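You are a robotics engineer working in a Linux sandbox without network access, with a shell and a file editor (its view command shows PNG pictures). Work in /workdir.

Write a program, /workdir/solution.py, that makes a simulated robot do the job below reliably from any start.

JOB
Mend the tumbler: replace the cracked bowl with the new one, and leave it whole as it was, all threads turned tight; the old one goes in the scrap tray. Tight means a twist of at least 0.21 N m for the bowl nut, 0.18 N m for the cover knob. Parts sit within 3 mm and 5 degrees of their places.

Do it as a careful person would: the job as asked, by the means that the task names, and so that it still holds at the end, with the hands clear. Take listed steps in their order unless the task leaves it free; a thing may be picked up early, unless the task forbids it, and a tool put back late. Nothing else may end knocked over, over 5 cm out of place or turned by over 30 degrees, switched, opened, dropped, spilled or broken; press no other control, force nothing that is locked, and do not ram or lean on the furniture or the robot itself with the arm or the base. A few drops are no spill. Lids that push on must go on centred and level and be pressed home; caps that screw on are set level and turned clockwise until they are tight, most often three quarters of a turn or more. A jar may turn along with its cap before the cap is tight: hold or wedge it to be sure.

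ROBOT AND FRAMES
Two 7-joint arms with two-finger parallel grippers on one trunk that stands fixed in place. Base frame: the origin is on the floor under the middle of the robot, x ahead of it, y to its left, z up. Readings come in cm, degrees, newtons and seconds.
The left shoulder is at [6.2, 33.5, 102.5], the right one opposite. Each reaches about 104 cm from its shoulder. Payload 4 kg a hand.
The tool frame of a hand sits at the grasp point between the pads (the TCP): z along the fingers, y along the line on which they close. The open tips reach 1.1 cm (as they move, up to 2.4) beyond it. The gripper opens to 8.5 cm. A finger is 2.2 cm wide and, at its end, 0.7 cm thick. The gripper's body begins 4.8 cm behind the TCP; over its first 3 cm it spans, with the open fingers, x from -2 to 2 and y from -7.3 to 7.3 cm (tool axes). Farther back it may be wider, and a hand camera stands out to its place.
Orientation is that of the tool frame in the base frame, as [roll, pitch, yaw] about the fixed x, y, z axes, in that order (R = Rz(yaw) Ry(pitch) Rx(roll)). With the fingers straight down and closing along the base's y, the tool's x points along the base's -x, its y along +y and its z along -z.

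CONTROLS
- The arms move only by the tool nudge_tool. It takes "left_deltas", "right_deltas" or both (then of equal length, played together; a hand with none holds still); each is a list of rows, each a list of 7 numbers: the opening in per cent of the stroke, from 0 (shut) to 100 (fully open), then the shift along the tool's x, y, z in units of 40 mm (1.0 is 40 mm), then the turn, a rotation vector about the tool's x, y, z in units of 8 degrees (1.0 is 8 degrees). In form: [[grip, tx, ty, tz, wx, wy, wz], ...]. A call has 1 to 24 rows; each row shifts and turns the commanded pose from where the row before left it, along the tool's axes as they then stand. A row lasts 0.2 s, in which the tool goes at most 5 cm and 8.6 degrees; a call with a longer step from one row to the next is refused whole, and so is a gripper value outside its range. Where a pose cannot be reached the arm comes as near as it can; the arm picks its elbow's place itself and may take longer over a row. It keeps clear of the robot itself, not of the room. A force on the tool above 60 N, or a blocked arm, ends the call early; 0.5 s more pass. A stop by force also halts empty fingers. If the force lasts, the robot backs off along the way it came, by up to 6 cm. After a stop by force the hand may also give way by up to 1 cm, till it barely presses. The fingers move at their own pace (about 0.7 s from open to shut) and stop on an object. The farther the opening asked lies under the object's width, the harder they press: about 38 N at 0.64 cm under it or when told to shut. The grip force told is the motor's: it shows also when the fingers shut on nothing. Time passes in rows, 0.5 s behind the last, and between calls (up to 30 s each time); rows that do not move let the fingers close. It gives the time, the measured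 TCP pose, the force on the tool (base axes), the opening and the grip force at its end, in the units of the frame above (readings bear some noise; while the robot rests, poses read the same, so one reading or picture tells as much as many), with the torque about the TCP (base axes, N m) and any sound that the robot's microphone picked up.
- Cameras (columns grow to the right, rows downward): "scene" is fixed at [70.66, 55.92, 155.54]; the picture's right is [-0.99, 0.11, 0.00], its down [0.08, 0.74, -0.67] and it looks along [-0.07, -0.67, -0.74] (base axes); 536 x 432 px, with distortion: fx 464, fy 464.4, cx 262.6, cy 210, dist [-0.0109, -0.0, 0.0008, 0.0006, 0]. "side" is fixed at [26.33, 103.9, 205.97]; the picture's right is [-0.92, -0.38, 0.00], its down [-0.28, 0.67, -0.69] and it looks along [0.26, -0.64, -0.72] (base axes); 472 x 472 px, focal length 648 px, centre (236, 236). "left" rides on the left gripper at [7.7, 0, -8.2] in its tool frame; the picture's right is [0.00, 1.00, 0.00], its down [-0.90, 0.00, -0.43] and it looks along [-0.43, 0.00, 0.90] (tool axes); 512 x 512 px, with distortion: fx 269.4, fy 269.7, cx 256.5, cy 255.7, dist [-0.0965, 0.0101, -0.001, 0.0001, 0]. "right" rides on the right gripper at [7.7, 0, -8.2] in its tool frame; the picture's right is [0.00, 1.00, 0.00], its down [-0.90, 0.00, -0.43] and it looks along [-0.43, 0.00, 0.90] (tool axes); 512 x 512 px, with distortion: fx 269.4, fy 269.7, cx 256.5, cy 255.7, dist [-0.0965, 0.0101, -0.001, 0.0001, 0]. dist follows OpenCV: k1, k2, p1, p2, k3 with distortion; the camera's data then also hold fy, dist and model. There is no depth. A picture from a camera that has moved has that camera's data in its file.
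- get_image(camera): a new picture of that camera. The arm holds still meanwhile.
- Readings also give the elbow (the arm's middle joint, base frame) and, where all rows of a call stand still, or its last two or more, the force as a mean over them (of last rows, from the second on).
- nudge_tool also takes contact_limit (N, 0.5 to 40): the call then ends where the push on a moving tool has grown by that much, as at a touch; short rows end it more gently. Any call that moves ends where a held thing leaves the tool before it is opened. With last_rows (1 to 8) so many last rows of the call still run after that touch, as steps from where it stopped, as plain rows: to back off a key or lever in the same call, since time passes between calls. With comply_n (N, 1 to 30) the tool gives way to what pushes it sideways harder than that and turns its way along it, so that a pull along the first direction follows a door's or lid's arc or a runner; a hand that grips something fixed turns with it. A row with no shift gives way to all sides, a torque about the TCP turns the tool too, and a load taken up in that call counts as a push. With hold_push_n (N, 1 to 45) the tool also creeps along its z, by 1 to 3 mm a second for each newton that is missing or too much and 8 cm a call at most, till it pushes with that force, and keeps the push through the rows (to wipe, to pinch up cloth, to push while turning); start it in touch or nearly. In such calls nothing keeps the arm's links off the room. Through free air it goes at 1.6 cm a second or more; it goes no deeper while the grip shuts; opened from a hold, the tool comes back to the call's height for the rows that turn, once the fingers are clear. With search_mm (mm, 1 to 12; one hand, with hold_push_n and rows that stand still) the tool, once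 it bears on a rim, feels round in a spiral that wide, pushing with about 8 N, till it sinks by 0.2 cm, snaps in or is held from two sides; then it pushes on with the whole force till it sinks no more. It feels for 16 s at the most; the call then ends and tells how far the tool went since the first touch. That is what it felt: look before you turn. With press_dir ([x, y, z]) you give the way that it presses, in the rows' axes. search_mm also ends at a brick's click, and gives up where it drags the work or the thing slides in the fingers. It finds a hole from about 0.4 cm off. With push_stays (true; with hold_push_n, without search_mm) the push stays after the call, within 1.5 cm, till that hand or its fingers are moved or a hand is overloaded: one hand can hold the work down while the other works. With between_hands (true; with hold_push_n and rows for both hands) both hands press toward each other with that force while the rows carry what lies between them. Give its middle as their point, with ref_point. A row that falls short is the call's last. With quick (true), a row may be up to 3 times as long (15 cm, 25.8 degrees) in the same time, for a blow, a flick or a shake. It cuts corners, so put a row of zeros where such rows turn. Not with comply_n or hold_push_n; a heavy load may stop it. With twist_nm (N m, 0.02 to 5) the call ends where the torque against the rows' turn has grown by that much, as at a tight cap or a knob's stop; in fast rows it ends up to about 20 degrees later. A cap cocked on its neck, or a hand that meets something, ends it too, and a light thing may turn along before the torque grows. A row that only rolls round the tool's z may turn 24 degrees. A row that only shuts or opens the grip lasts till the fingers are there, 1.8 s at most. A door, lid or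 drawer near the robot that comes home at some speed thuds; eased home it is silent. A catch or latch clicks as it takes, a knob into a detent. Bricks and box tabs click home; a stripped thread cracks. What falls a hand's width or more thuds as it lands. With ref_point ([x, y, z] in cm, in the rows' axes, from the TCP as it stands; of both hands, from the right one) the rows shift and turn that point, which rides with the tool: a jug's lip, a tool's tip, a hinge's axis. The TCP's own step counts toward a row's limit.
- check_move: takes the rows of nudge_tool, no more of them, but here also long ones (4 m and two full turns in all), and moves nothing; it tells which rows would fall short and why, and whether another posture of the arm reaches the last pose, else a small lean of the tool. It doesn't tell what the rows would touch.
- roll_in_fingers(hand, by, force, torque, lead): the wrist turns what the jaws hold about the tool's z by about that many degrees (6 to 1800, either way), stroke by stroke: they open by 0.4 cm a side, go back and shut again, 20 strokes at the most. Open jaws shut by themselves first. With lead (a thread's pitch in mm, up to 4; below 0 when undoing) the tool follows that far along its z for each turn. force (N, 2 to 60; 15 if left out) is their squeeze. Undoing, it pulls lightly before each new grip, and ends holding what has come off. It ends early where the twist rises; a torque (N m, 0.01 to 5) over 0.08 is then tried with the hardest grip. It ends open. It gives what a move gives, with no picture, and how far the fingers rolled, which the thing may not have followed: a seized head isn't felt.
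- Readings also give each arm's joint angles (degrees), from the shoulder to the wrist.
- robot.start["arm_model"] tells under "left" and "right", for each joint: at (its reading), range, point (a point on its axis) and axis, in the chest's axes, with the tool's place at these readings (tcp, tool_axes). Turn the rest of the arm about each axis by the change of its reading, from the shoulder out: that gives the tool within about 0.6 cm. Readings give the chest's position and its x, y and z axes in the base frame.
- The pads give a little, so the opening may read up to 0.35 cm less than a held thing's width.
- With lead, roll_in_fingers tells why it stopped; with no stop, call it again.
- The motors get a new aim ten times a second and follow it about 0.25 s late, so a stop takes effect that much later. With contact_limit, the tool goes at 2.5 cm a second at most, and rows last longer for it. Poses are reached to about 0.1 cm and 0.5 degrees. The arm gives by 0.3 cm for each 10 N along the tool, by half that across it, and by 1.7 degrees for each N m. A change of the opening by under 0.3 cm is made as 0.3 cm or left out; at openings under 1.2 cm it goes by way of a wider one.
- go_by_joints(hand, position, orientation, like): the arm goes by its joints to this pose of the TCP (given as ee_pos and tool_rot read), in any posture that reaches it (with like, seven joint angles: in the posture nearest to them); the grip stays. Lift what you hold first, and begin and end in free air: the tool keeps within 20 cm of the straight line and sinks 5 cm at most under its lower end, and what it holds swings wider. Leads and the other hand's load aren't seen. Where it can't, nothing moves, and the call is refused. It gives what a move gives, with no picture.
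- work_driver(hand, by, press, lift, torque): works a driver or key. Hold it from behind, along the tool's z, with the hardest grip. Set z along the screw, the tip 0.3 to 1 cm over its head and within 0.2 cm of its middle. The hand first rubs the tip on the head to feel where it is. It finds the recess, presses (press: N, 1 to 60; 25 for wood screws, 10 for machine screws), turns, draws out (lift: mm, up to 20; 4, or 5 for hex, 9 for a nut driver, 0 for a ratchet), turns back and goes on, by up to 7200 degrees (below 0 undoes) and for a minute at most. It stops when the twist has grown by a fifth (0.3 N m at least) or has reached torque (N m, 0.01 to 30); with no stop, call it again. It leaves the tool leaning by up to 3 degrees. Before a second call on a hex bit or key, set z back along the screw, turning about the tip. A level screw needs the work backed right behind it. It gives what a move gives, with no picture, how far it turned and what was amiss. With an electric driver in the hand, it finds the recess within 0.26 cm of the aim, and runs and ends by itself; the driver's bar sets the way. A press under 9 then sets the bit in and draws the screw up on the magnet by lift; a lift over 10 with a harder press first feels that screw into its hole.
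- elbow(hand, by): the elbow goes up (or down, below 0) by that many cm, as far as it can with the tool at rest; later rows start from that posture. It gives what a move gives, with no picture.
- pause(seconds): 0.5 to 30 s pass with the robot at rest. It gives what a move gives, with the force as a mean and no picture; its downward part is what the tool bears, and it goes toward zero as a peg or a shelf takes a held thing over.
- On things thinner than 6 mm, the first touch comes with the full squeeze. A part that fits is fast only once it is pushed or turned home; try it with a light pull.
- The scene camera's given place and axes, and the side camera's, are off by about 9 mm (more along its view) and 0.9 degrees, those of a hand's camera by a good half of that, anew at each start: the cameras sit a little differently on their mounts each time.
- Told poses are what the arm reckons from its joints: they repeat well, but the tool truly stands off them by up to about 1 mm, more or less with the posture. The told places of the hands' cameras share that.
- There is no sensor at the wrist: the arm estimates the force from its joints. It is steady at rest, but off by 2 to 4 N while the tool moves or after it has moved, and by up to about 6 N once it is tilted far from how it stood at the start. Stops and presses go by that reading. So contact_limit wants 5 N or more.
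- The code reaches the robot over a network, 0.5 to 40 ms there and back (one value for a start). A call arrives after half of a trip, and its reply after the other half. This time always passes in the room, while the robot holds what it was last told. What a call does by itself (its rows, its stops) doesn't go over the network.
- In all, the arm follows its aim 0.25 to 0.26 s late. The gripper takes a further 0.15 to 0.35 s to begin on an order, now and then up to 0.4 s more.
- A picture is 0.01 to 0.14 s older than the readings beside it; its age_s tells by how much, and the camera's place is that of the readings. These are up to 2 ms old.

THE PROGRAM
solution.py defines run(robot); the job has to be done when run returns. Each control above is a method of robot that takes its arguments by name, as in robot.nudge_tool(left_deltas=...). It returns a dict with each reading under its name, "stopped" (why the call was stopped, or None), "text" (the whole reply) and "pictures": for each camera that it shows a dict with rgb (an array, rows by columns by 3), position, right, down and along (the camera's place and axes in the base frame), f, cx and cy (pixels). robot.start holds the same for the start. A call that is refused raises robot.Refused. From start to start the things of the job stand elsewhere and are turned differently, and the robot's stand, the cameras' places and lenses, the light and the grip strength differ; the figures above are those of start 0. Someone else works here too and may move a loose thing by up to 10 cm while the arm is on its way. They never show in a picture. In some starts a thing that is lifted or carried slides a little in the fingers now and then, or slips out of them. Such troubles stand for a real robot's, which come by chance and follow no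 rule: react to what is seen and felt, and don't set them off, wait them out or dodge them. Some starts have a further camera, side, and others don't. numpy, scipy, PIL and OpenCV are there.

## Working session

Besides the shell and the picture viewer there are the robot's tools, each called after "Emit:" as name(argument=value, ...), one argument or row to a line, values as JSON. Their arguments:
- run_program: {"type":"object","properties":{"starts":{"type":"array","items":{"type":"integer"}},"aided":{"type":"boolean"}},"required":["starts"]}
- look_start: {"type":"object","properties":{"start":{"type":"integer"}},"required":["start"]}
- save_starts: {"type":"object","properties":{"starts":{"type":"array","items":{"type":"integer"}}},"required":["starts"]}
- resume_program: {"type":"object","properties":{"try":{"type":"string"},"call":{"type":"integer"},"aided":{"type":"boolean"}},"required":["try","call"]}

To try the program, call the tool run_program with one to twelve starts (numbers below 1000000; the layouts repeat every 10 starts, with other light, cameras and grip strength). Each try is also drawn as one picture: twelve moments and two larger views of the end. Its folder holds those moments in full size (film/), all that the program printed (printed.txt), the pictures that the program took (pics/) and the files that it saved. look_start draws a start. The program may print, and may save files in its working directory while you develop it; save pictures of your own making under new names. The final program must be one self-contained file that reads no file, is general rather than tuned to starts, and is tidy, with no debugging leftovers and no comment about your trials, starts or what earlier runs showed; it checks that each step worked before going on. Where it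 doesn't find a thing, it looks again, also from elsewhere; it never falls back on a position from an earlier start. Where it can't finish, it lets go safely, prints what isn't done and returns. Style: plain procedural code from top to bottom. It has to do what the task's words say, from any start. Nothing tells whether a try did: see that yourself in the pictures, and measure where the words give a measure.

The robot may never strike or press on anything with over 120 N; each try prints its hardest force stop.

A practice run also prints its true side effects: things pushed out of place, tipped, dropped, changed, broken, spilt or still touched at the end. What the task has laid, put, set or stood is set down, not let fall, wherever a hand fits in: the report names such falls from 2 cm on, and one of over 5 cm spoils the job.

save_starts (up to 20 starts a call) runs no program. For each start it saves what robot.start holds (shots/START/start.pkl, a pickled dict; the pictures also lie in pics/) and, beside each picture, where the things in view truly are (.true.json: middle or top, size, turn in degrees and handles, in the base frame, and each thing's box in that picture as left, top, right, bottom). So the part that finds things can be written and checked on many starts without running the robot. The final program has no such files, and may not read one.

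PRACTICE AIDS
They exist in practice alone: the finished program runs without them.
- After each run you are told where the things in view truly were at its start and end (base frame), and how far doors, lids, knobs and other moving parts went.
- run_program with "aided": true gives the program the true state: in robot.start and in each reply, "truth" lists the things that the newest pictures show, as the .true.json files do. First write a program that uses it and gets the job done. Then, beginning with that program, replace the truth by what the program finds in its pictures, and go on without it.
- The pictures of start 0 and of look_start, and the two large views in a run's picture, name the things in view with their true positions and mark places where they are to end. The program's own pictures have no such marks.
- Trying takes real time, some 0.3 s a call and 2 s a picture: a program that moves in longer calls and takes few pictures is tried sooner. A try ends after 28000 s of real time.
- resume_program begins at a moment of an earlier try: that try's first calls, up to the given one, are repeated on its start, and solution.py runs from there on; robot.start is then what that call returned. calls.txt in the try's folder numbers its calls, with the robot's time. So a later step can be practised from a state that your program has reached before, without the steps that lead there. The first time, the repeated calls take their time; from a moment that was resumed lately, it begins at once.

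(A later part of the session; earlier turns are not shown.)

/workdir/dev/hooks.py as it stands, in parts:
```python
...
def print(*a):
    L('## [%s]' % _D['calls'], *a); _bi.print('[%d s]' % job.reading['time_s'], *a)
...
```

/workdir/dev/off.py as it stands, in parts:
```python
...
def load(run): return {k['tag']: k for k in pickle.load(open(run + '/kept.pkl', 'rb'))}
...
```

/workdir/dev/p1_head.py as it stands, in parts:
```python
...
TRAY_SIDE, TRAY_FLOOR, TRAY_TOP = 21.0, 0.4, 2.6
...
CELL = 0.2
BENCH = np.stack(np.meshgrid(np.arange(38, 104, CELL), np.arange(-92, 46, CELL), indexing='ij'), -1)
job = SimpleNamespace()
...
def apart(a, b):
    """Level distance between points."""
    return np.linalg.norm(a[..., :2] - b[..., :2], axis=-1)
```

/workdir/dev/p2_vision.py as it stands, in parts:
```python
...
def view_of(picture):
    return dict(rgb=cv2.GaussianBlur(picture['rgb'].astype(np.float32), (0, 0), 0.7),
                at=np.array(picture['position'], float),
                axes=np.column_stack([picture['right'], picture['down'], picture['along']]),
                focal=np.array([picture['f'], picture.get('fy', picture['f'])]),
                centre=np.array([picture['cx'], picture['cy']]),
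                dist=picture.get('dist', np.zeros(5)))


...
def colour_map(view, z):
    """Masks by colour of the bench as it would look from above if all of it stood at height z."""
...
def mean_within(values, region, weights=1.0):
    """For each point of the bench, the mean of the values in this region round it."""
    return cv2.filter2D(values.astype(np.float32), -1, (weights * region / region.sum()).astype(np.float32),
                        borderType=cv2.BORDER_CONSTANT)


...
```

Emit:
run_program(
  starts=[53,54,55,56,57,58,59,60,61,62],
)

```text
start 53: the program ran to its end; ended at 939 s after 459 calls; force stops 0; side effects: none; picture: runs/023_start53/film.png
truly, at the start (base frame, cm): vibratory tumbler base middle [69.8, -11.2, 84.3], turned -93.0 degrees; new bowl middle [59.2, -40.1, 78.4], turned 66.0 degrees; tumbler cover middle [69.8, -11.2, 91.7], turned -93.0 degrees; cover knob middle [69.8, -11.2, 94.4], turned -93.0 degrees; cracked bowl middle [69.8, -11.2, 87.0], turned -93.0 degrees; scrap tray top [64.3, 13.9, 74.4], turned -86.0 degrees; scrap tray middle [64.3, 13.9, 75.3], turned -86.0 degrees
truly, at the end (base frame, cm): vibratory tumbler base middle [69.9, -11.2, 84.3], turned -93.0 degrees; new bowl middle [70.0, -11.2, 87.0], turned 95.0 degrees; spacer washer middle [69.8, -11.2, 89.5], turned -92.0 degrees; tumbler cover middle [69.9, -11.1, 91.7], turned -93.0 degrees; cover knob middle [69.9, -11.2, 94.4], turned -66.0 degrees; cracked bowl middle [64.6, 13.7, 77.9], turned -74.0 degrees; scrap tray top [64.3, 13.9, 74.4], turned -86.0 degrees; tumbler parts board middle [67.9, -38.3, 74.4], turned -85.0 degrees
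The nut is tight: 0.33 N m.
The knob is tight: 0.43 N m.
The tumbler is mended and the cracked bowl is in the tray.

start 54: the program ran to its end; ended at 904 s after 451 calls; force stops 0; side effects: none; picture: runs/023_start54/film.png
truly, at the start (base frame, cm): vibratory tumbler base middle [62.0, -6.6, 84.3], turned -57.0 degrees; new bowl middle [58.9, -31.7, 78.4], turned -91.0 degrees; tumbler cover middle [62.0, -6.6, 91.7], turned -57.0 degrees; cover knob middle [62.0, -6.6, 94.4], turned -57.0 degrees; cracked bowl middle [62.0, -6.6, 87.0], turned -57.0 degrees; scrap tray top [63.6, 16.8, 74.4], turned -98.0 degrees; scrap tray middle [63.6, 16.8, 75.3], turned -98.0 degrees
truly, at the end (base frame, cm): vibratory tumbler base middle [62.0, -6.5, 84.3], turned -57.0 degrees; new bowl middle [62.1, -6.5, 87.0], turned -67.0 degrees; spacer washer middle [62.1, -6.5, 89.5], turned -56.0 degrees; tumbler cover middle [62.1, -6.5, 91.7], turned -57.0 degrees; cover knob middle [62.0, -6.5, 94.4], turned -35.0 degrees; cracked bowl middle [63.7, 17.1, 77.9], turned -41.0 degrees; scrap tray top [63.6, 16.8, 74.4], turned -98.0 degrees; tumbler parts board middle [69.7, -38.5, 74.4], turned -89.0 degrees
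The nut is tight: 0.26 N m.
The knob is tight: 0.40 N m.
Setback: the scrap tray is not to be seen.
The tumbler is mended and the cracked bowl is in the tray.

start 55: the program ran to its end; ended at 959 s after 502 calls; force stops 0; side effects: none; picture: runs/023_start55/film.png
truly, at the start (base frame, cm): vibratory tumbler base middle [68.0, -18.4, 84.3], turned -88.0 degrees; new bowl middle [65.5, -57.7, 78.4], turned 103.0 degrees; tumbler cover middle [68.0, -18.4, 91.7], turned -88.0 degrees; cover knob middle [68.0, -18.4, 94.4], turned -88.0 degrees; cracked bowl middle [68.0, -18.4, 87.0], turned -88.0 degrees; scrap tray top [75.5, 11.7, 74.4], turned -86.0 degrees
truly, at the end (base frame, cm): vibratory tumbler base middle [68.0, -18.4, 84.3], turned -88.0 degrees; new bowl middle [67.9, -18.4, 87.0], turned 139.0 degrees; spacer washer middle [68.1, -18.3, 89.5], turned -88.0 degrees; tumbler cover middle [68.1, -18.4, 91.7], turned -88.0 degrees; bowl nut middle [68.0, -18.4, 90.7], turned -34.0 degrees; cover knob middle [68.0, -18.4, 94.4], turned -64.0 degrees; cracked bowl middle [75.6, 11.9, 77.9], turned -68.0 degrees; scrap tray top [75.5, 11.7, 74.4], turned -86.0 degrees; tumbler parts board middle [73.5, -47.2, 74.4], turned -91.0 degrees
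The nut is tight: 0.28 N m.
The knob is tight: 0.54 N m.
The tumbler is mended and the cracked bowl is in the tray.

start 56: the program ran to its end; ended at 938 s after 494 calls; force stops 0; side effects: none; picture: runs/023_start56/film.png
truly, at the start (base frame, cm): vibratory tumbler base middle [68.3, -15.9, 84.3], turned -68.0 degrees; new bowl middle [63.3, -49.5, 78.4], turned 43.0 degrees; tumbler cover middle [68.3, -15.9, 91.7], turned -68.0 degrees; cover knob middle [68.3, -15.9, 94.4], turned -68.0 degrees; cracked bowl middle [68.3, -15.9, 87.0], turned -68.0 degrees; scrap tray top [72.9, 10.3, 74.4], turned -115.0 degrees
truly, at the end (base frame, cm): vibratory tumbler base middle [68.4, -15.9, 84.3], turned -68.0 degrees; new bowl middle [68.3, -15.9, 87.0], turned 74.0 degrees; spacer washer middle [68.4, -16.0, 89.5], turned -68.0 degrees; tumbler cover middle [68.4, -15.9, 91.7], turned -62.0 degrees; bowl nut middle [68.4, -15.9, 90.7], turned -16.0 degrees; cover knob middle [68.4, -15.9, 94.4], turned -44.0 degrees; cracked bowl middle [72.9, 10.5, 77.9], turned -46.0 degrees; scrap tray top [72.9, 10.3, 74.4], turned -115.0 degrees; tumbler parts board middle [72.7, -47.5, 74.4], turned -84.0 degrees
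The nut is tight: 0.35 N m.
Setback: the fingers did not close on the cover.
The knob is tight: 0.49 N m.
The tumbler is mended and the cracked bowl is in the tray.

start 57: the program ran to its end; ended at 931 s after 466 calls; force stops 0; side effects: none; picture: runs/023_start57/film.png
truly, at the start (base frame, cm): vibratory tumbler base middle [61.5, -4.3, 84.3], turned -107.0 degrees; new bowl middle [63.0, -42.3, 78.4], turned -53.0 degrees; tumbler cover middle [61.5, -4.3, 91.7], turned -107.0 degrees; cover knob middle [61.5, -4.3, 94.4], turned -107.0 degrees; cracked bowl middle [61.5, -4.3, 87.0], turned -107.0 degrees; scrap tray top [63.5, 20.8, 74.4], turned -73.0 degrees
truly, at the end (base frame, cm): vibratory tumbler base middle [61.5, -4.3, 84.3], turned -107.0 degrees; new bowl middle [61.4, -4.3, 87.0], turned -13.0 degrees; spacer washer middle [61.4, -4.3, 89.5], turned -90.0 degrees; tumbler cover middle [61.6, -4.3, 91.7], turned -106.0 degrees; bowl nut middle [61.5, -4.3, 90.7], turned -20.0 degrees; cover knob middle [61.5, -4.3, 94.4], turned -94.0 degrees; cracked bowl middle [63.6, 21.3, 77.9], turned -91.0 degrees; scrap tray top [63.5, 20.8, 74.4], turned -73.0 degrees; tumbler parts board middle [67.0, -33.9, 74.4], turned -89.0 degrees
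Setback: the nut slipped out of the fingers.
The nut is tight: 0.26 N m.
The knob is tight: 0.36 N m.
The tumbler is mended and the cracked bowl is in the tray.

start 58: the program ran to its end; ended at 989 s after 542 calls; force stops 0; side effects: none; picture: runs/023_start58/film.png
truly, at the start (base frame, cm): vibratory tumbler base middle [69.5, -13.2, 84.3], turned -88.0 degrees; new bowl middle [74.2, -36.9, 78.4], turned 132.0 degrees; tumbler cover middle [69.5, -13.2, 91.7], turned -88.0 degrees; cover knob middle [69.5, -13.2, 94.4], turned -88.0 degrees; cracked bowl middle [69.5, -13.2, 87.0], turned -88.0 degrees; scrap tray top [71.5, 10.7, 74.4], turned -83.0 degrees
truly, at the end (base frame, cm): vibratory tumbler base middle [69.5, -13.2, 84.3], turned -89.0 degrees; new bowl middle [69.6, -13.2, 87.0], turned 152.0 degrees; spacer washer middle [69.5, -13.2, 89.5], turned -87.0 degrees; tumbler cover middle [69.5, -13.2, 91.7], turned -88.0 degrees; bowl nut middle [69.5, -13.2, 90.7], turned -33.0 degrees; cover knob middle [69.5, -13.2, 94.4], turned -73.0 degrees; cracked bowl middle [71.4, 10.8, 77.9], turned -72.0 degrees; scrap tray top [71.5, 10.7, 74.4], turned -83.0 degrees; tumbler parts board middle [72.9, -45.5, 74.4], turned -91.0 degrees
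The nut is tight: 0.26 N m.
The knob is tight: 0.29 N m.
The tumbler is mended and the cracked bowl is in the tray.

start 59: the program ran to its end; ended at 889 s after 439 calls; force stops 0; side effects: none; picture: runs/023_start59/film.png
truly, at the start (base frame, cm): vibratory tumbler base middle [67.9, -15.7, 84.3], turned -123.0 degrees; new bowl middle [65.0, -52.0, 78.4], turned -141.0 degrees; tumbler cover middle [67.9, -15.7, 91.7], turned -123.0 degrees; cover knob middle [67.9, -15.7, 94.4], turned -123.0 degrees; cracked bowl middle [67.9, -15.7, 87.0], turned -123.0 degrees; scrap tray top [75.4, 8.4, 74.4], turned -94.0 degrees
truly, at the end (base frame, cm): vibratory tumbler base middle [67.9, -15.7, 84.3], turned -123.0 degrees; new bowl middle [67.8, -15.6, 87.0], turned -107.0 degrees; spacer washer middle [67.9, -15.7, 89.5], turned -123.0 degrees; tumbler cover middle [67.9, -15.8, 91.7], turned -122.0 degrees; bowl nut middle [67.9, -15.7, 90.7], turned -65.0 degrees; cover knob middle [67.9, -15.7, 94.4], turned -91.0 degrees; cracked bowl middle [75.5, 8.5, 77.9], turned -107.0 degrees; scrap tray top [75.4, 8.4, 74.4], turned -94.0 degrees; tumbler parts board middle [72.5, -42.2, 74.4], turned -93.0 degrees
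The nut is tight: 0.25 N m.
The knob is tight: 0.34 N m.
The tumbler is mended and the cracked bowl is in the tray.

start 60: the program ran to its end; ended at 938 s after 490 calls; force stops 0; side effects: none; picture: runs/023_start60/film.png
truly, at the start (base frame, cm): vibratory tumbler base middle [68.4, -13.7, 84.3], turned -85.0 degrees; new bowl middle [63.5, -35.2, 78.4], turned -175.0 degrees; tumbler cover middle [68.4, -13.7, 91.7], turned -85.0 degrees; cover knob middle [68.4, -13.7, 94.4], turned -85.0 degrees; cracked bowl middle [68.4, -13.7, 87.0], turned -85.0 degrees; scrap tray top [63.1, 14.1, 74.4], turned -96.0 degrees; scrap tray middle [63.1, 14.1, 75.3], turned -96.0 degrees; tumbler parts board middle [66.6, -44.8, 74.4], turned -87.0 degrees
truly, at the end (base frame, cm): vibratory tumbler base middle [68.4, -13.7, 84.3], turned -85.0 degrees; new bowl middle [68.5, -13.7, 87.0], turned -153.0 degrees; tumbler cover middle [68.5, -13.7, 91.7], turned -85.0 degrees; bowl nut middle [68.4, -13.7, 90.7], turned -29.0 degrees; cover knob middle [68.4, -13.7, 94.4], turned -58.0 degrees; cracked bowl middle [63.6, 14.5, 77.9], turned -62.0 degrees; scrap tray top [63.1, 14.1, 74.4], turned -96.0 degrees; tumbler parts board middle [66.6, -44.8, 74.4], turned -87.0 degrees
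Setback: the cover slipped out of the fingers.
The nut is tight: 0.27 N m.
The knob is tight: 0.41 N m.
The tumbler is mended and the cracked bowl is in the tray.

start 61: the program ran to its end; ended at 927 s after 469 calls; force stops 0; side effects: none; picture: runs/023_start61/film.png
truly, at the start (base frame, cm): vibratory tumbler base middle [70.2, -12.1, 84.3], turned -34.0 degrees; new bowl middle [58.8, -52.4, 78.4], turned 60.0 degrees; tumbler cover middle [70.2, -12.1, 91.7], turned -34.0 degrees; cover knob middle [70.2, -12.1, 94.4], turned -34.0 degrees; cracked bowl middle [70.2, -12.1, 87.0], turned -34.0 degrees; scrap tray top [70.6, 15.6, 74.4], turned -86.0 degrees; tumbler parts board middle [68.2, -42.8, 74.4], turned -88.0 degrees
truly, at the end (base frame, cm): vibratory tumbler base middle [70.2, -12.1, 84.3], turned -34.0 degrees; new bowl middle [70.1, -12.1, 87.0], turned 96.0 degrees; spacer washer middle [70.2, -12.1, 89.5], turned -34.0 degrees; tumbler cover middle [70.2, -12.1, 91.7], turned -38.0 degrees; bowl nut middle [70.2, -12.1, 90.7], turned 18.0 degrees; cover knob middle [70.2, -12.1, 94.4], turned -3.0 degrees; cracked bowl middle [70.4, 15.5, 77.9], turned -15.0 degrees; scrap tray top [70.6, 15.6, 74.4], turned -86.0 degrees; tumbler parts board middle [68.2, -42.8, 74.4], turned -88.0 degrees
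The nut is tight: 0.26 N m.
The knob is tight: 0.27 N m.
The tumbler is mended and the cracked bowl is in the tray.

start 62: the program ran to its end; ended at 957 s after 487 calls; force stops 0; side effects: none; picture: runs/023_start62/film.png
truly, at the start (base frame, cm): vibratory tumbler base middle [66.4, -14.6, 84.3], turned -105.0 degrees; new bowl middle [73.7, -40.1, 78.4], turned 81.0 degrees; tumbler cover middle [66.4, -14.6, 91.7], turned -105.0 degrees; cover knob middle [66.4, -14.6, 94.4], turned -105.0 degrees; cracked bowl middle [66.4, -14.6, 87.0], turned -105.0 degrees; scrap tray top [71.1, 11.3, 74.4], turned -77.0 degrees
truly, at the end (base frame, cm): vibratory tumbler base middle [66.6, -14.6, 84.3], turned -109.0 degrees; new bowl middle [66.5, -14.6, 87.0], turned 100.0 degrees; spacer washer middle [66.6, -14.7, 89.5], turned -109.0 degrees; tumbler cover middle [66.6, -14.7, 91.7], turned -109.0 degrees; bowl nut middle [66.6, -14.6, 90.7], turned -63.0 degrees; cover knob middle [66.6, -14.6, 94.4], turned -80.0 degrees; cracked bowl middle [71.1, 11.3, 77.9], turned -88.0 degrees; scrap tray top [71.1, 11.3, 74.4], turned -77.0 degrees; tumbler parts board middle [72.9, -42.8, 74.4], turned -81.0 degrees
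Setback: the nut lay awkwardly and is laid down afresh.
The nut is tight: 0.27 N m.
The knob is tight: 0.31 N m.
The tumbler is mended and the cracked bowl is in the tray.
```

```bash
cd /workdir && for s in 53 54 55 56 57 58 59 60 61 62; do echo "== $s: $(ls runs/023_start$s/pics | grep -c png) pics"; done; ls runs/023_start53 runs/023_start53/film; ls runs/023_start53/pics | head -70 | tr '\n' ' '; head -5 runs/023_start53/calls.txt; cmp solution.py runs/023_start53/solution.py && echo same
```

```text
== 53: 63 pics
== 54: 65 pics
== 55: 63 pics
== 56: 67 pics
== 57: 73 pics
== 58: 63 pics
== 59: 66 pics
== 60: 68 pics
== 61: 65 pics
== 62: 70 pics
runs/023_start53:
calls.txt
film
film.png
pics
printed.txt
solution.py

runs/023_start53/film:
00_0s.png
01_40s.png
02_71s.png
03_112s.png
04_163s.png
05_230s.png
06_289s.png
07_401s.png
08_555s.png
09_726s.png
10_807s.png
11_939s.png
000_left.json 000_left.png 000_right.json 000_right.png 000_scene.json 000_scene.png 000_side.json 000_side.png 006_right.json 006_right.png 010_right.json 010_right.png 012_right.json 012_right.png 015_right.json 015_right.png 017_right.json 017_right.png 020_right.json 020_right.png 022_right.json 022_right.png 026_right.json 026_right.png 030_right.json 030_right.png 032_right.json 032_right.png 098_right.json 098_right.png 101_right.json 101_right.png 104_right.json 104_right.png 119_right.json 119_right.png 122_right.json 122_right.png 124_right.json 124_right.png 182_right.json 182_right.png 185_right.json 185_right.png 187_right.json 187_right.png 201_right.json 201_right.png 204_right.json 204_right.png 206_right.json 206_right.png 216_left.json 216_left.png 224_right.json 224_right.png 229_right.json 229_right.png 231_right.json 231_right.png 234_right.json 234_right.png 237_right.json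 237_right.png 239_right.json 239_right.png 243_right.json 243_right.png 256_right.json 256_right.png 1 4.3 s nudge_tool
2 5.8 s nudge_tool
3 14.3 s go_by_joints
4 14.3 s get_image
5 16.7 s go_by_joints
same
```

View /workdir/runs/023_start53/film.png

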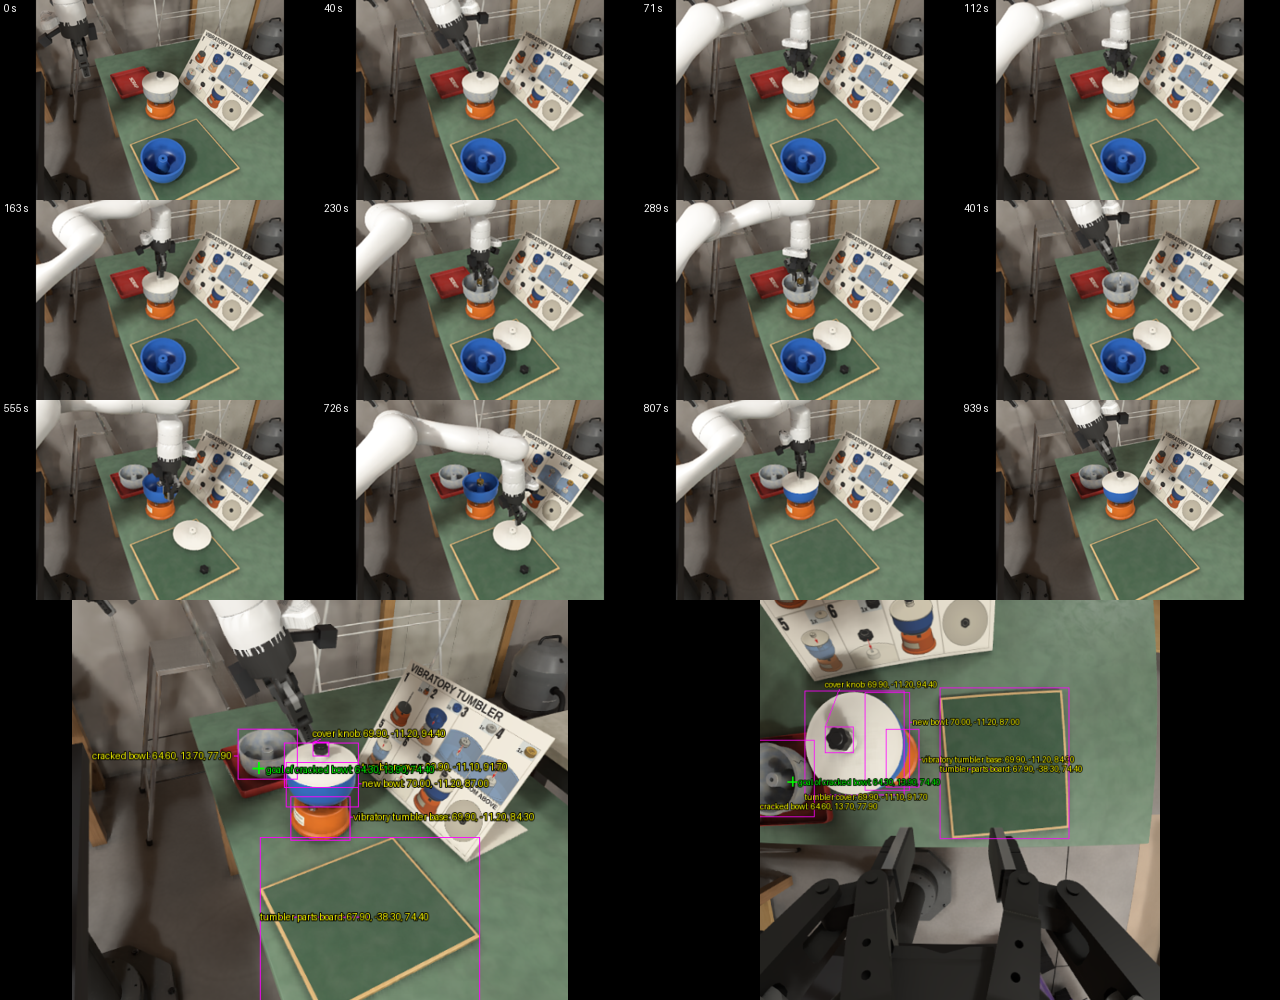

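```bash
cd /workdir && cat > dev/t20.py <<'EOF'
"""Contact sheet of a clean run: washer on the rod, nut on the rod, last film frame."""
import sys, glob, json, os
import numpy as np, cv2
runs = sys.argv[2:]
rows = []
for run in runs:
    d = 'runs/' + run
    pics = []
    for f in sorted(glob.glob(d + '/pics/*_right.json')):
        j = json.load(open(f)); im = cv2.imread(f[:-4] + 'png')
        pics.append((int(os.path.basename(f).split('_')[0]), j, im))
    # views that look straight down on the rod with the blue bowl on it
    picks = []
    for n, j, im in pics:
        p = np.array(j['position']); a = np.array(j['along'])
        if p[2] < 100 or p[2] > 112: continue
        R = np.column_stack([j['right'], j['down'], j['along']])
        q = (np.array([0, 0, -1.0])) @ R
        u, v = int(j['cx'] + j['f'] * q[0] / q[2]), int(j['cy'] + j['f'] * q[1] / q[2])
        if not (60 < u < 452 and 60 < v < 452): continue
        c = im[v - 60:v + 60, u - 60:u + 60]
        blue = np.mean(c[..., 0].astype(int) > 1.5 * c[..., 2].astype(int) + 10)
        if blue > 0.4: picks.append((n, cv2.resize(c, (160, 160), interpolation=cv2.INTER_CUBIC)))
    picks = picks[-5:]
    cells = []
    for n, c in picks:
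        c = c.copy(); cv2.putText(c, str(n), (2, 12), 0, 0.45, (0, 255, 255), 1); cells.append(c)
    while len(cells) < 5: cells.insert(0, np.zeros((160, 160, 3), np.uint8))
    end = cv2.imread(sorted(glob.glob(d + '/film/*.png'))[-1])
    end = cv2.resize(end, (int(end.shape[1] * 160 / end.shape[0]), 160), interpolation=cv2.INTER_AREA)
    end = np.pad(end, ((0, 0), (0, max(0, 220 - end.shape[1])), (0, 0)))[:, :220].copy()
    cv2.putText(end, run, (2, 12), 0, 0.45, (0, 255, 255), 1)
    rows.append(np.hstack(cells + [end]))
cv2.imwrite(sys.argv[1], np.vstack(rows))
EOF
python3 dev/t20.py v/a.png 023_start5{3,4,5,6,7} && python3 dev/t20.py v/b.png 023_start5{8,9} 023_start6{0,1,2}
```

```text
(no output)
```

View /workdir/v/a.png

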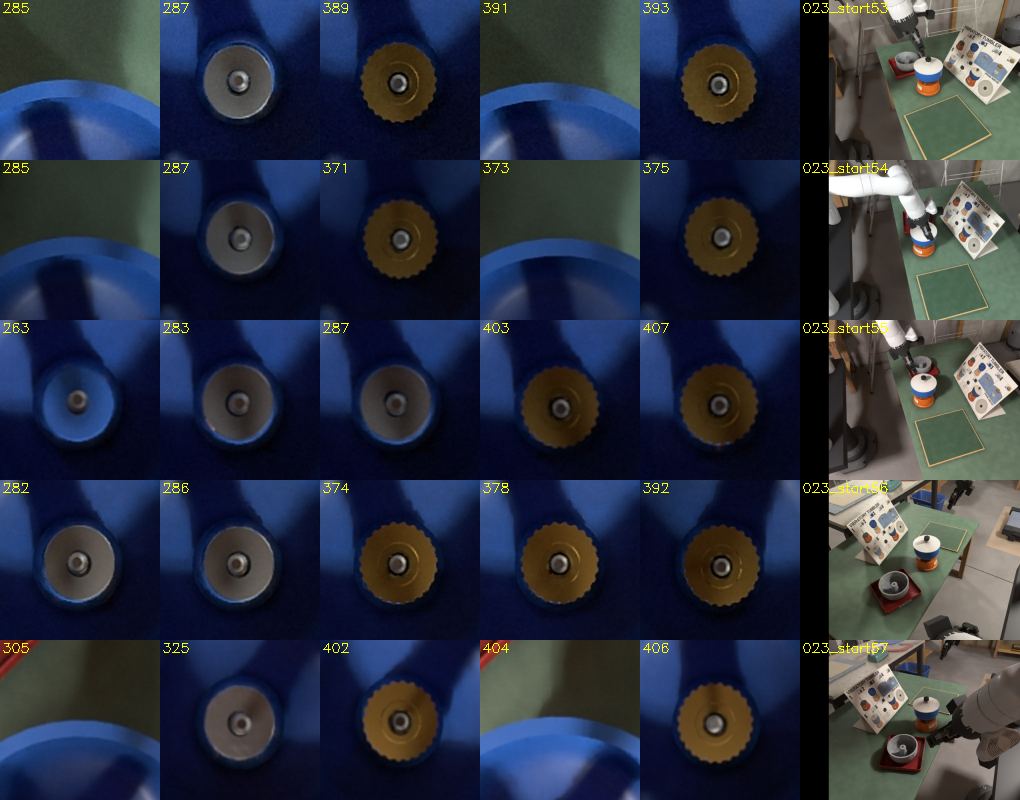

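View /workdir/v/b.png

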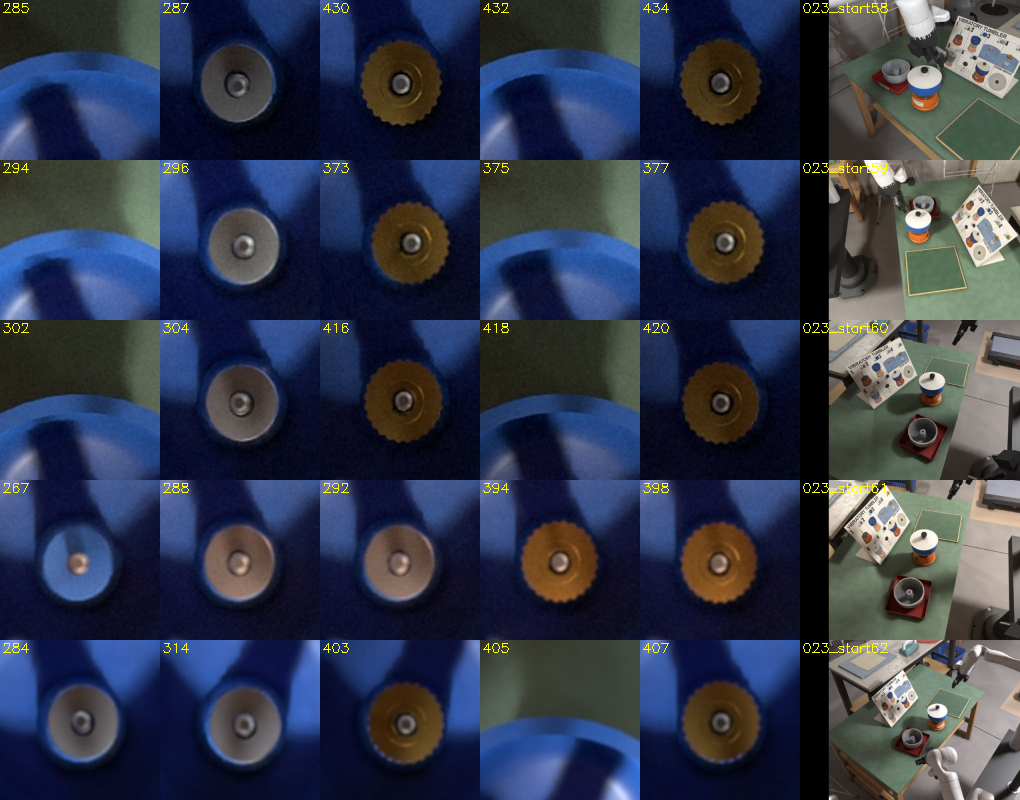

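```bash
cd /workdir && cat dev/off.py | head -60; cat dev/tw.py | head -40; python3 - <<'EOF'
import pickle, glob, re
def loads(f):
    out=[]
    with open(f,'rb') as h:
        while True:
            try: out.append(pickle.load(h))
            except EOFError: return out
k=loads('runs/022_start50/kept.pkl')
for t in k[-8]['truth']: print(t)
EOF
```

```text
import pickle,time,sys
exec(open('dev/p1_head.py').read()); exec(open('dev/p2_vision.py').read())
np.set_printoptions(precision=3, suppress=True, linewidth=200)
job.table=74.0
def load(run): return {k['tag']: k for k in pickle.load(open(run + '/kept.pkl', 'rb'))}
NAMES={'base':'vibratory tumbler base','old bowl':'cracked bowl','new bowl':'new bowl','washer':'spacer washer','nut':'bowl nut','cover':'tumbler cover','knob':'cover knob','tray':'scrap tray'}
def true(k,name):
    for x in k['truth']:
        if x['name']==NAMES[name]:
            return np.array(x['top'],float) if 'top' in x else np.r_[x['centre'][:2],x['foot_top_z'][0]]
M0=np.r_[7.7,0,-8.23,Rotation.from_euler('zyx',[90,-25.5,0],degrees=True).as_rotvec()]
def V(k,mount):
    r=k['read']
    return mounted(dict(view_of(k['pic']),hand=(np.array(r['right_ee_pos']),Rotation.from_euler('xyz',r['right_tool_rot'],degrees=True).as_matrix(),r['right_width'])),mount)
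def draw(view,name,pose,half=None,sc=3):
    im=view['rgb'][...,::-1].clip(0,255); im=(255*(im/255)**0.7).astype(np.uint8)
    pts,n,seen=outline(view,name,pose); px=project(view,pts)
    like=edge_likeness(view,px[None],n)[0]
    c=(px.max(0)+px.min(0))/2; half=half or (px.max(0)-px.min(0)).max()*0.75
    s=200/half
    A=np.array([[s,0,200-s*c[0]],[0,s,200-s*c[1]]])
    out=cv2.warpAffine(im,A,(400,400),flags=cv2.INTER_CUBIC)
    for p,se,l in zip(px,seen,like):
        q=A@np.r_[p,1]
        cv2.circle(out,(int(round(q[0])),int(round(q[1]))),1,(255,0,0) if not se else (0,255,0) if l>0.3 else (0,0,255),-1)
    return out
def sheet(ims,cols,name='v/a.png'):
    ims=list(ims)+[np.zeros_like(ims[0])]*(-len(ims)%cols)
    cv2.imwrite(name,np.vstack([np.hstack(ims[i:i+cols]) for i in range(0,len(ims),cols)]))
def loads(run):
    f=open('runs/'+run+'/kept.pkl','rb'); ks=[]
    while True:
        try: ks.append(pickle.load(f))
        except EOFError: return {k['id']:k for k in ks}
def crop(k,name,half=2.6,gamma=0.7):
    v=V(k,k['mount']); p=[np.array(x['centre'],float) for x in k['truth'] if x['name']==NAMES[name]]
    if not p: return np.zeros((300,300,3),np.uint8)
    p=p[0]; im=k['pic']['rgb'][...,::-1].astype(float); im=(255*(im/255)**gamma).astype(np.uint8)
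    c=project(v,p); s=150/(270*half/np.linalg.norm(v['at']-p))
    o=cv2.warpAffine(im,np.array([[s,0,150-s*c[0]],[0,s,150-s*c[1]]]),(300,300),flags=cv2.INTER_CUBIC)
    cv2.putText(o,str(k['id']),(3,14),0,0.5,(0,0,255)); return o
import sys,re
for run in sys.argv[1:]:
    on=False; out=''
    for l in open(f'runs/{run}/log.txt'):
        if l.startswith('STEP'):
            if on: print(out)
            on=l.startswith(('STEP put_on nut','STEP put_on knob')); out=run+' '+l[12:16]+': '
        m=re.match(r"   \. (\d+) n x(\d+) g(\d+) \[(.*?)\] (.*)",l)
        if on and m:
            d=[float(v) for v in m[4].split(',')]
            if m[3]=='20' and d[5]>20: out+=' |%s%s '%('' if 'STOP' not in l else 'S', '' if 'STOP' not in l else re.search(r'row (\d+)',l)[1])
            if m[3]=='45' and abs(d[5])>1: out+='(%d)'%round(100*float(re.search(r' T(\S+)',l)[1]))
        if on and 'TWIST' in l: out+='%d '%round(100*float(l.split()[1]))
        if on and l.startswith('##'): out+=l.strip()[2:]
{'name': 'vibratory tumbler base', 'centre': [68.4, -13.6, 84.3], 'size': [14.0, 14.0, 20.6], 'yaw': -85.0, 'tilt': 0, 'foot_top_z': [74.0, 94.6]}
{'name': 'new bowl', 'centre': [68.5, -13.7, 87.0], 'size': [15.3, 15.3, 7.0], 'yaw': -153.0, 'tilt': 0, 'foot_top_z': [83.5, 90.5]}
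{'name': 'spacer washer', 'centre': [68.5, -13.6, 89.5], 'size': [3.0, 3.0, 0.9], 'yaw': -85.0, 'tilt': 0, 'foot_top_z': [89.1, 90.0]}
{'name': 'tumbler cover', 'centre': [68.5, -13.6, 91.7], 'size': [15.6, 15.6, 3.6], 'yaw': -84.0, 'tilt': 0, 'foot_top_z': [89.9, 93.5]}
{'name': 'bowl nut', 'centre': [68.4, -13.6, 90.7], 'size': [3.0, 3.0, 1.4], 'yaw': -30.0, 'tilt': 0, 'foot_top_z': [90.0, 91.4]}
{'name': 'cover knob', 'centre': [65.1, -36.1, 75.8], 'size': [3.0, 3.0, 1.8], 'yaw': -126.0, 'tilt': 0, 'foot_top_z': [74.9, 76.6]}
{'name': 'cracked bowl', 'centre': [63.1, 14.2, 77.9], 'size': [15.3, 15.3, 7.0], 'yaw': -61.0, 'tilt': 0, 'foot_top_z': [74.4, 81.4]}
{'name': 'scrap tray', 'top': [63.1, 14.2, 74.4], 'size': [20.0, 20.0], 'yaw': -96.0}
{'name': 'tumbler parts board', 'centre': [66.6, -44.8, 74.4], 'size': [28.0, 32.0, 0.9], 'yaw': -87.0, 'tilt': 0, 'foot_top_z': [74.0, 74.9]}
```

```bash
cd /workdir && for s in 54 56 57 60 62; do echo "== $s"; ls runs/023_start$s/pics | grep png | tr '\n' ' ' | sed 's/_right.png//g; s/.png//g'; echo; done
```

```text
== 54
000_left 000 000_scene 000_side 006 010 012 015 017 020 022 026 030 032 099 103 105 120 124 126 184 187 189 203 206 208 218_left 226 231 233 236 239 241 244 256 258 260 264 267 272 283 285 287 290 293 296 371 373 375 379 381 386 395 397 399 402 405 409 415 486 488 491 495 499 501 
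== 56
000_left 000 000_scene 000_side 005 008 011 013 016 018 021 025 029 031 098 101 104 119 122 124 181 185 187 201 204 206 215_left 224 228 230 233 236 239 243 256 258 260 263 266 271 282 284 286 289 293 296 374 376 378 381 383 392 395 397 399 404 414 417 419 422 425 430 534 536 539 543 545 
== 57
000_left 000 000_scene 000_side 005 009 011 014 016 019 021 025 029 031 098 101 103 119 123 125 182 186 188 201 204 206 215_left 224 228 230 234 237 239 243 254 256 258 261 264 268 279 281 283 286 290 294 300 303 305 309 311 314 325 329 332 336 402 404 406 409 411 416 425 427 430 433 436 439 506 508 511 515 517 
== 60
000_left 000 000_scene 000_side 006 009 012 014 017 019 022 026 030 032 099 102 104 118 122 125 127 141 145 147 203 206 208 221 225 227 236_left 244 249 251 254 257 259 263 274 276 278 281 284 290 300 302 304 308 311 315 416 418 420 423 425 429 435 439 441 444 447 450 455 531 533 536 540 542 
== 62
000_left 000 000_scene 000_side 005 009 011 014 016 019 021 025 029 031 097 101 103 118 122 124 181 184 186 199 202 205 213_left 222 226 228 232 235 237 241 254 256 258 261 265 270 280 282 284 287 290 293 295 297 300 314 317 321 325 403 405 407 410 412 417 427 429 431 434 437 441 526 528 531 535 537 
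```

```bash
cd /workdir && python3 - <<'EOF'
import cv2, numpy as np
def row(s, ns):
    out=[]
    for n in ns:
        im=cv2.resize(cv2.imread(f'runs/023_start{s}/pics/{n:03d}_right.png'),(300,300),interpolation=cv2.INTER_AREA)
        cv2.putText(im,f'{s}:{n}',(3,16),0,0.55,(0,255,255),2); out.append(im)
    while len(out)<5: out.append(np.zeros((300,300,3),np.uint8))
    return np.hstack(out)
cv2.imwrite('v/a.png',np.vstack([row(54,[226,491,495,499]),row(56,[381,383,392,395,397]),row(62,[284,290,293,295,297]),row(62,[300,314,317,321,325])]))
EOF
python3 - <<'EOF'
import pickle, glob, re, os
os.chdir('/workdir')
def loads(f):
    out=[]
    with open(f,'rb') as h:
        while True:
            try: out.append(pickle.load(h))
            except EOFError: return out
for d in sorted(glob.glob('runs/01[3-9]*')+glob.glob('runs/02[0-2]*')):
    if not os.path.exists(d+'/kept.pkl'): continue
    pr=open(d+'/printed.txt').read()
    if 'nut is tight' not in pr: continue
    ks=loads(d+'/kept.pkl')
    last={}
    for k in ks:
        T={t['name']:t for t in (k['truth'] or [])}
        if 'vibratory tumbler base' in T: b=T['vibratory tumbler base']['yaw']
        for n in ('bowl nut','cover knob'):
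            if n in T: last[n]=((T[n]['yaw']-b+180)%360-180, T[n]['foot_top_z'][0])
    print(d, last, re.findall(r'tight: (\S+)',pr), 'nut-slip' if 'nut slipped' in pr else '', 'knob-slip' if 'knob slipped' in pr else '')
EOF
```

```text
runs/013_start39 {'cover knob': (86.0, 93.5), 'bowl nut': (178.0, 90.0)} ['0.29', '0.52'] nut-slip knob-slip
runs/021_start41 {'cover knob': (152.0, 74.0), 'bowl nut': (57.0, 90.0)} ['0.32']  knob-slip
runs/021_start42 {'cover knob': (14.0, 74.9), 'bowl nut': (144.0, 90.0)} ['0.29'] nut-slip 
runs/021_start43 {'cover knob': (-22.0, 74.0), 'bowl nut': (53.0, 90.0)} ['0.27']  knob-slip
runs/021_start44 {'cover knob': (58.0, 74.9), 'bowl nut': (177.0, 90.0)} ['0.25'] nut-slip 
runs/022_start45 {'cover knob': (29.0, 93.5), 'bowl nut': (55.0, 90.0)} ['0.25', '0.35']  
runs/022_start46 {'cover knob': (21.0, 93.5), 'bowl nut': (56.0, 90.0)} ['0.31', '0.30']  
runs/022_start47 {'cover knob': (24.0, 93.5), 'bowl nut': (56.0, 90.0)} ['0.32', '0.39']  
runs/022_start48 {'cover knob': (20.0, 93.5), 'bowl nut': (58.0, 90.0)} ['0.32', '0.34']  
runs/022_start49 {'cover knob': (32.0, 93.5), 'bowl nut': (58.0, 90.0)} ['0.25', '0.32']  
runs/022_start50 {'cover knob': (-108.0, 93.5), 'bowl nut': (55.0, 90.0)} ['0.33', '0.36']  knob-slip
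runs/022_start51 {'cover knob': (31.0, 93.5), 'bowl nut': (59.0, 90.0)} ['0.25', '0.39']  
runs/022_start52 {'cover knob': (-29.0, 93.5), 'bowl nut': (57.0, 90.0)} ['0.28', '0.34']  
```

View /workdir/v/a.png

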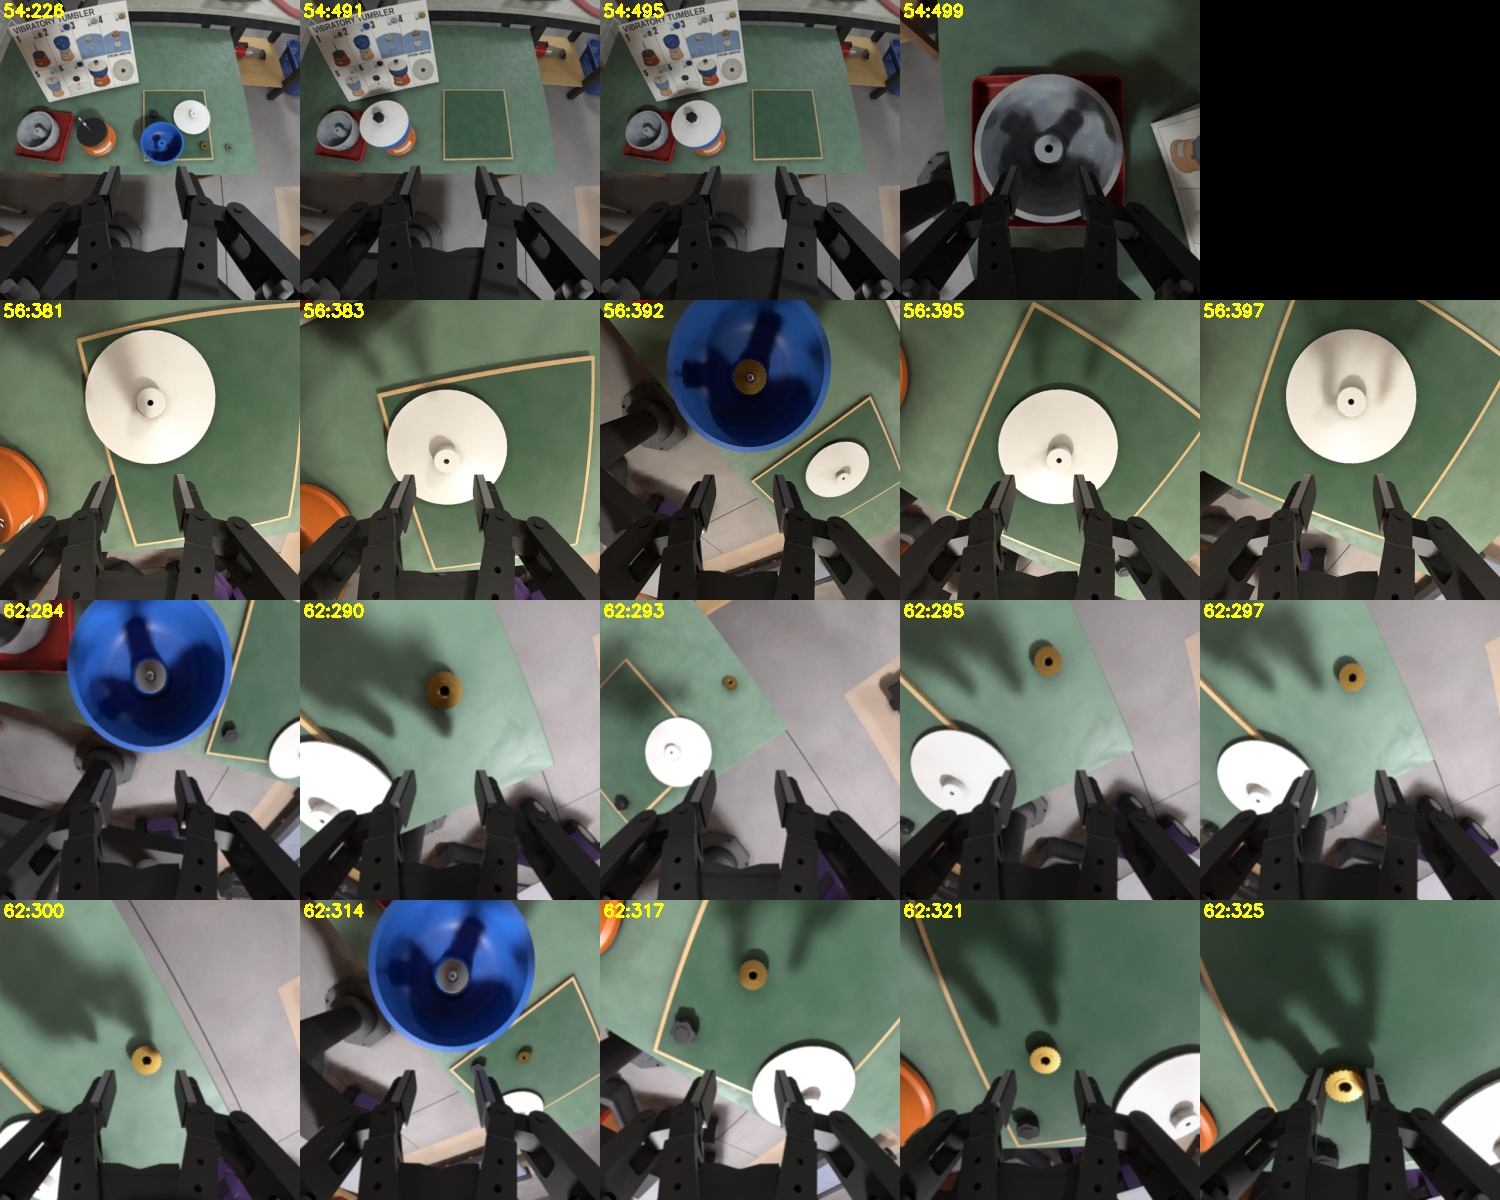

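```bash
cd /workdir && cat > dev/t21.py <<'EOF'
exec(open('dev/off.py').read())
import glob, json, os
def tray_score(view):
    masks = colour_map(view, job.table + TRAY_TOP - 0.5)
    steps = CELL * np.arange(-75, 76)
    x, y = np.meshgrid(steps, steps, indexing='ij')
    best, place = -1, None
    for turn in np.radians(np.arange(0, 90, 6)):
        out = np.maximum(np.abs(x * np.cos(turn) + y * np.sin(turn)), np.abs(y * np.cos(turn) - x * np.sin(turn)))
        score = mean_within(1.0 * masks['red'] - masks['green'], out < TRAY_SIDE / 2)
        if score.max() > best:
            best = score.max(); place = BENCH[np.unravel_index(np.argmax(score), score.shape)]; sc = score
    other = np.where(apart(BENCH, place) > 22, sc, -1).max()
    return best, place, other
for d in sorted(glob.glob('runs/' + sys.argv[1] + '*')):
    out = []
    for f in sorted(glob.glob(d + '/pics/*_right.json')):
        j = json.load(open(f))
        if j['position'][2] < 130 or f.endswith('000_right.json'): continue
        j['rgb'] = cv2.imread(f[:-4] + 'png')[..., ::-1]
        b, p, o = tray_score(view_of(j))
        out.append('%s:%.2f/%.2f' % (os.path.basename(f)[:3], b, o))
    print(d[5:], ' '.join(out[-5:]), p.round(1))
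EOF
python3 dev/t21.py 023
```

```text
023_start53 119:0.95/0.00 182:0.95/0.00 201:0.94/0.00 224:0.40/0.00 504:0.39/0.00 [64.6 14.2]
023_start54 184:0.84/0.00 203:0.84/0.00 226:0.41/0.00 491:0.27/0.00 495:0.30/0.00 [64.6 17. ]
023_start55 122:0.94/0.00 187:0.94/0.00 206:0.94/0.00 229:0.40/0.00 549:0.40/0.00 [74.2 11.6]
023_start56 119:0.94/0.00 181:0.94/0.00 201:0.94/0.00 224:0.42/0.00 539:0.40/0.00 [72.2 10. ]
023_start57 182:0.88/0.00 201:0.88/0.00 224:0.42/0.00 300:0.38/0.00 511:0.33/0.00 [63.  20.2]
023_start58 118:0.94/0.00 181:0.94/0.00 201:0.94/0.00 223:0.40/0.00 587:0.37/0.00 [72.2 11.4]
023_start59 120:0.92/0.00 184:0.92/0.00 204:0.92/0.00 228:0.40/0.00 482:0.36/0.00 [75.4  7.6]
023_start60 141:0.95/0.00 203:0.95/0.00 221:0.95/0.00 244:0.43/0.00 536:0.43/0.00 [63.4 13.6]
023_start61 120:0.96/0.01 184:0.96/0.00 203:0.96/0.00 226:0.41/0.00 513:0.41/0.00 [71.2 14.6]
023_start62 118:0.94/0.00 181:0.94/0.00 199:0.94/0.00 222:0.38/0.00 531:0.39/0.00 [71.  11.6]
```

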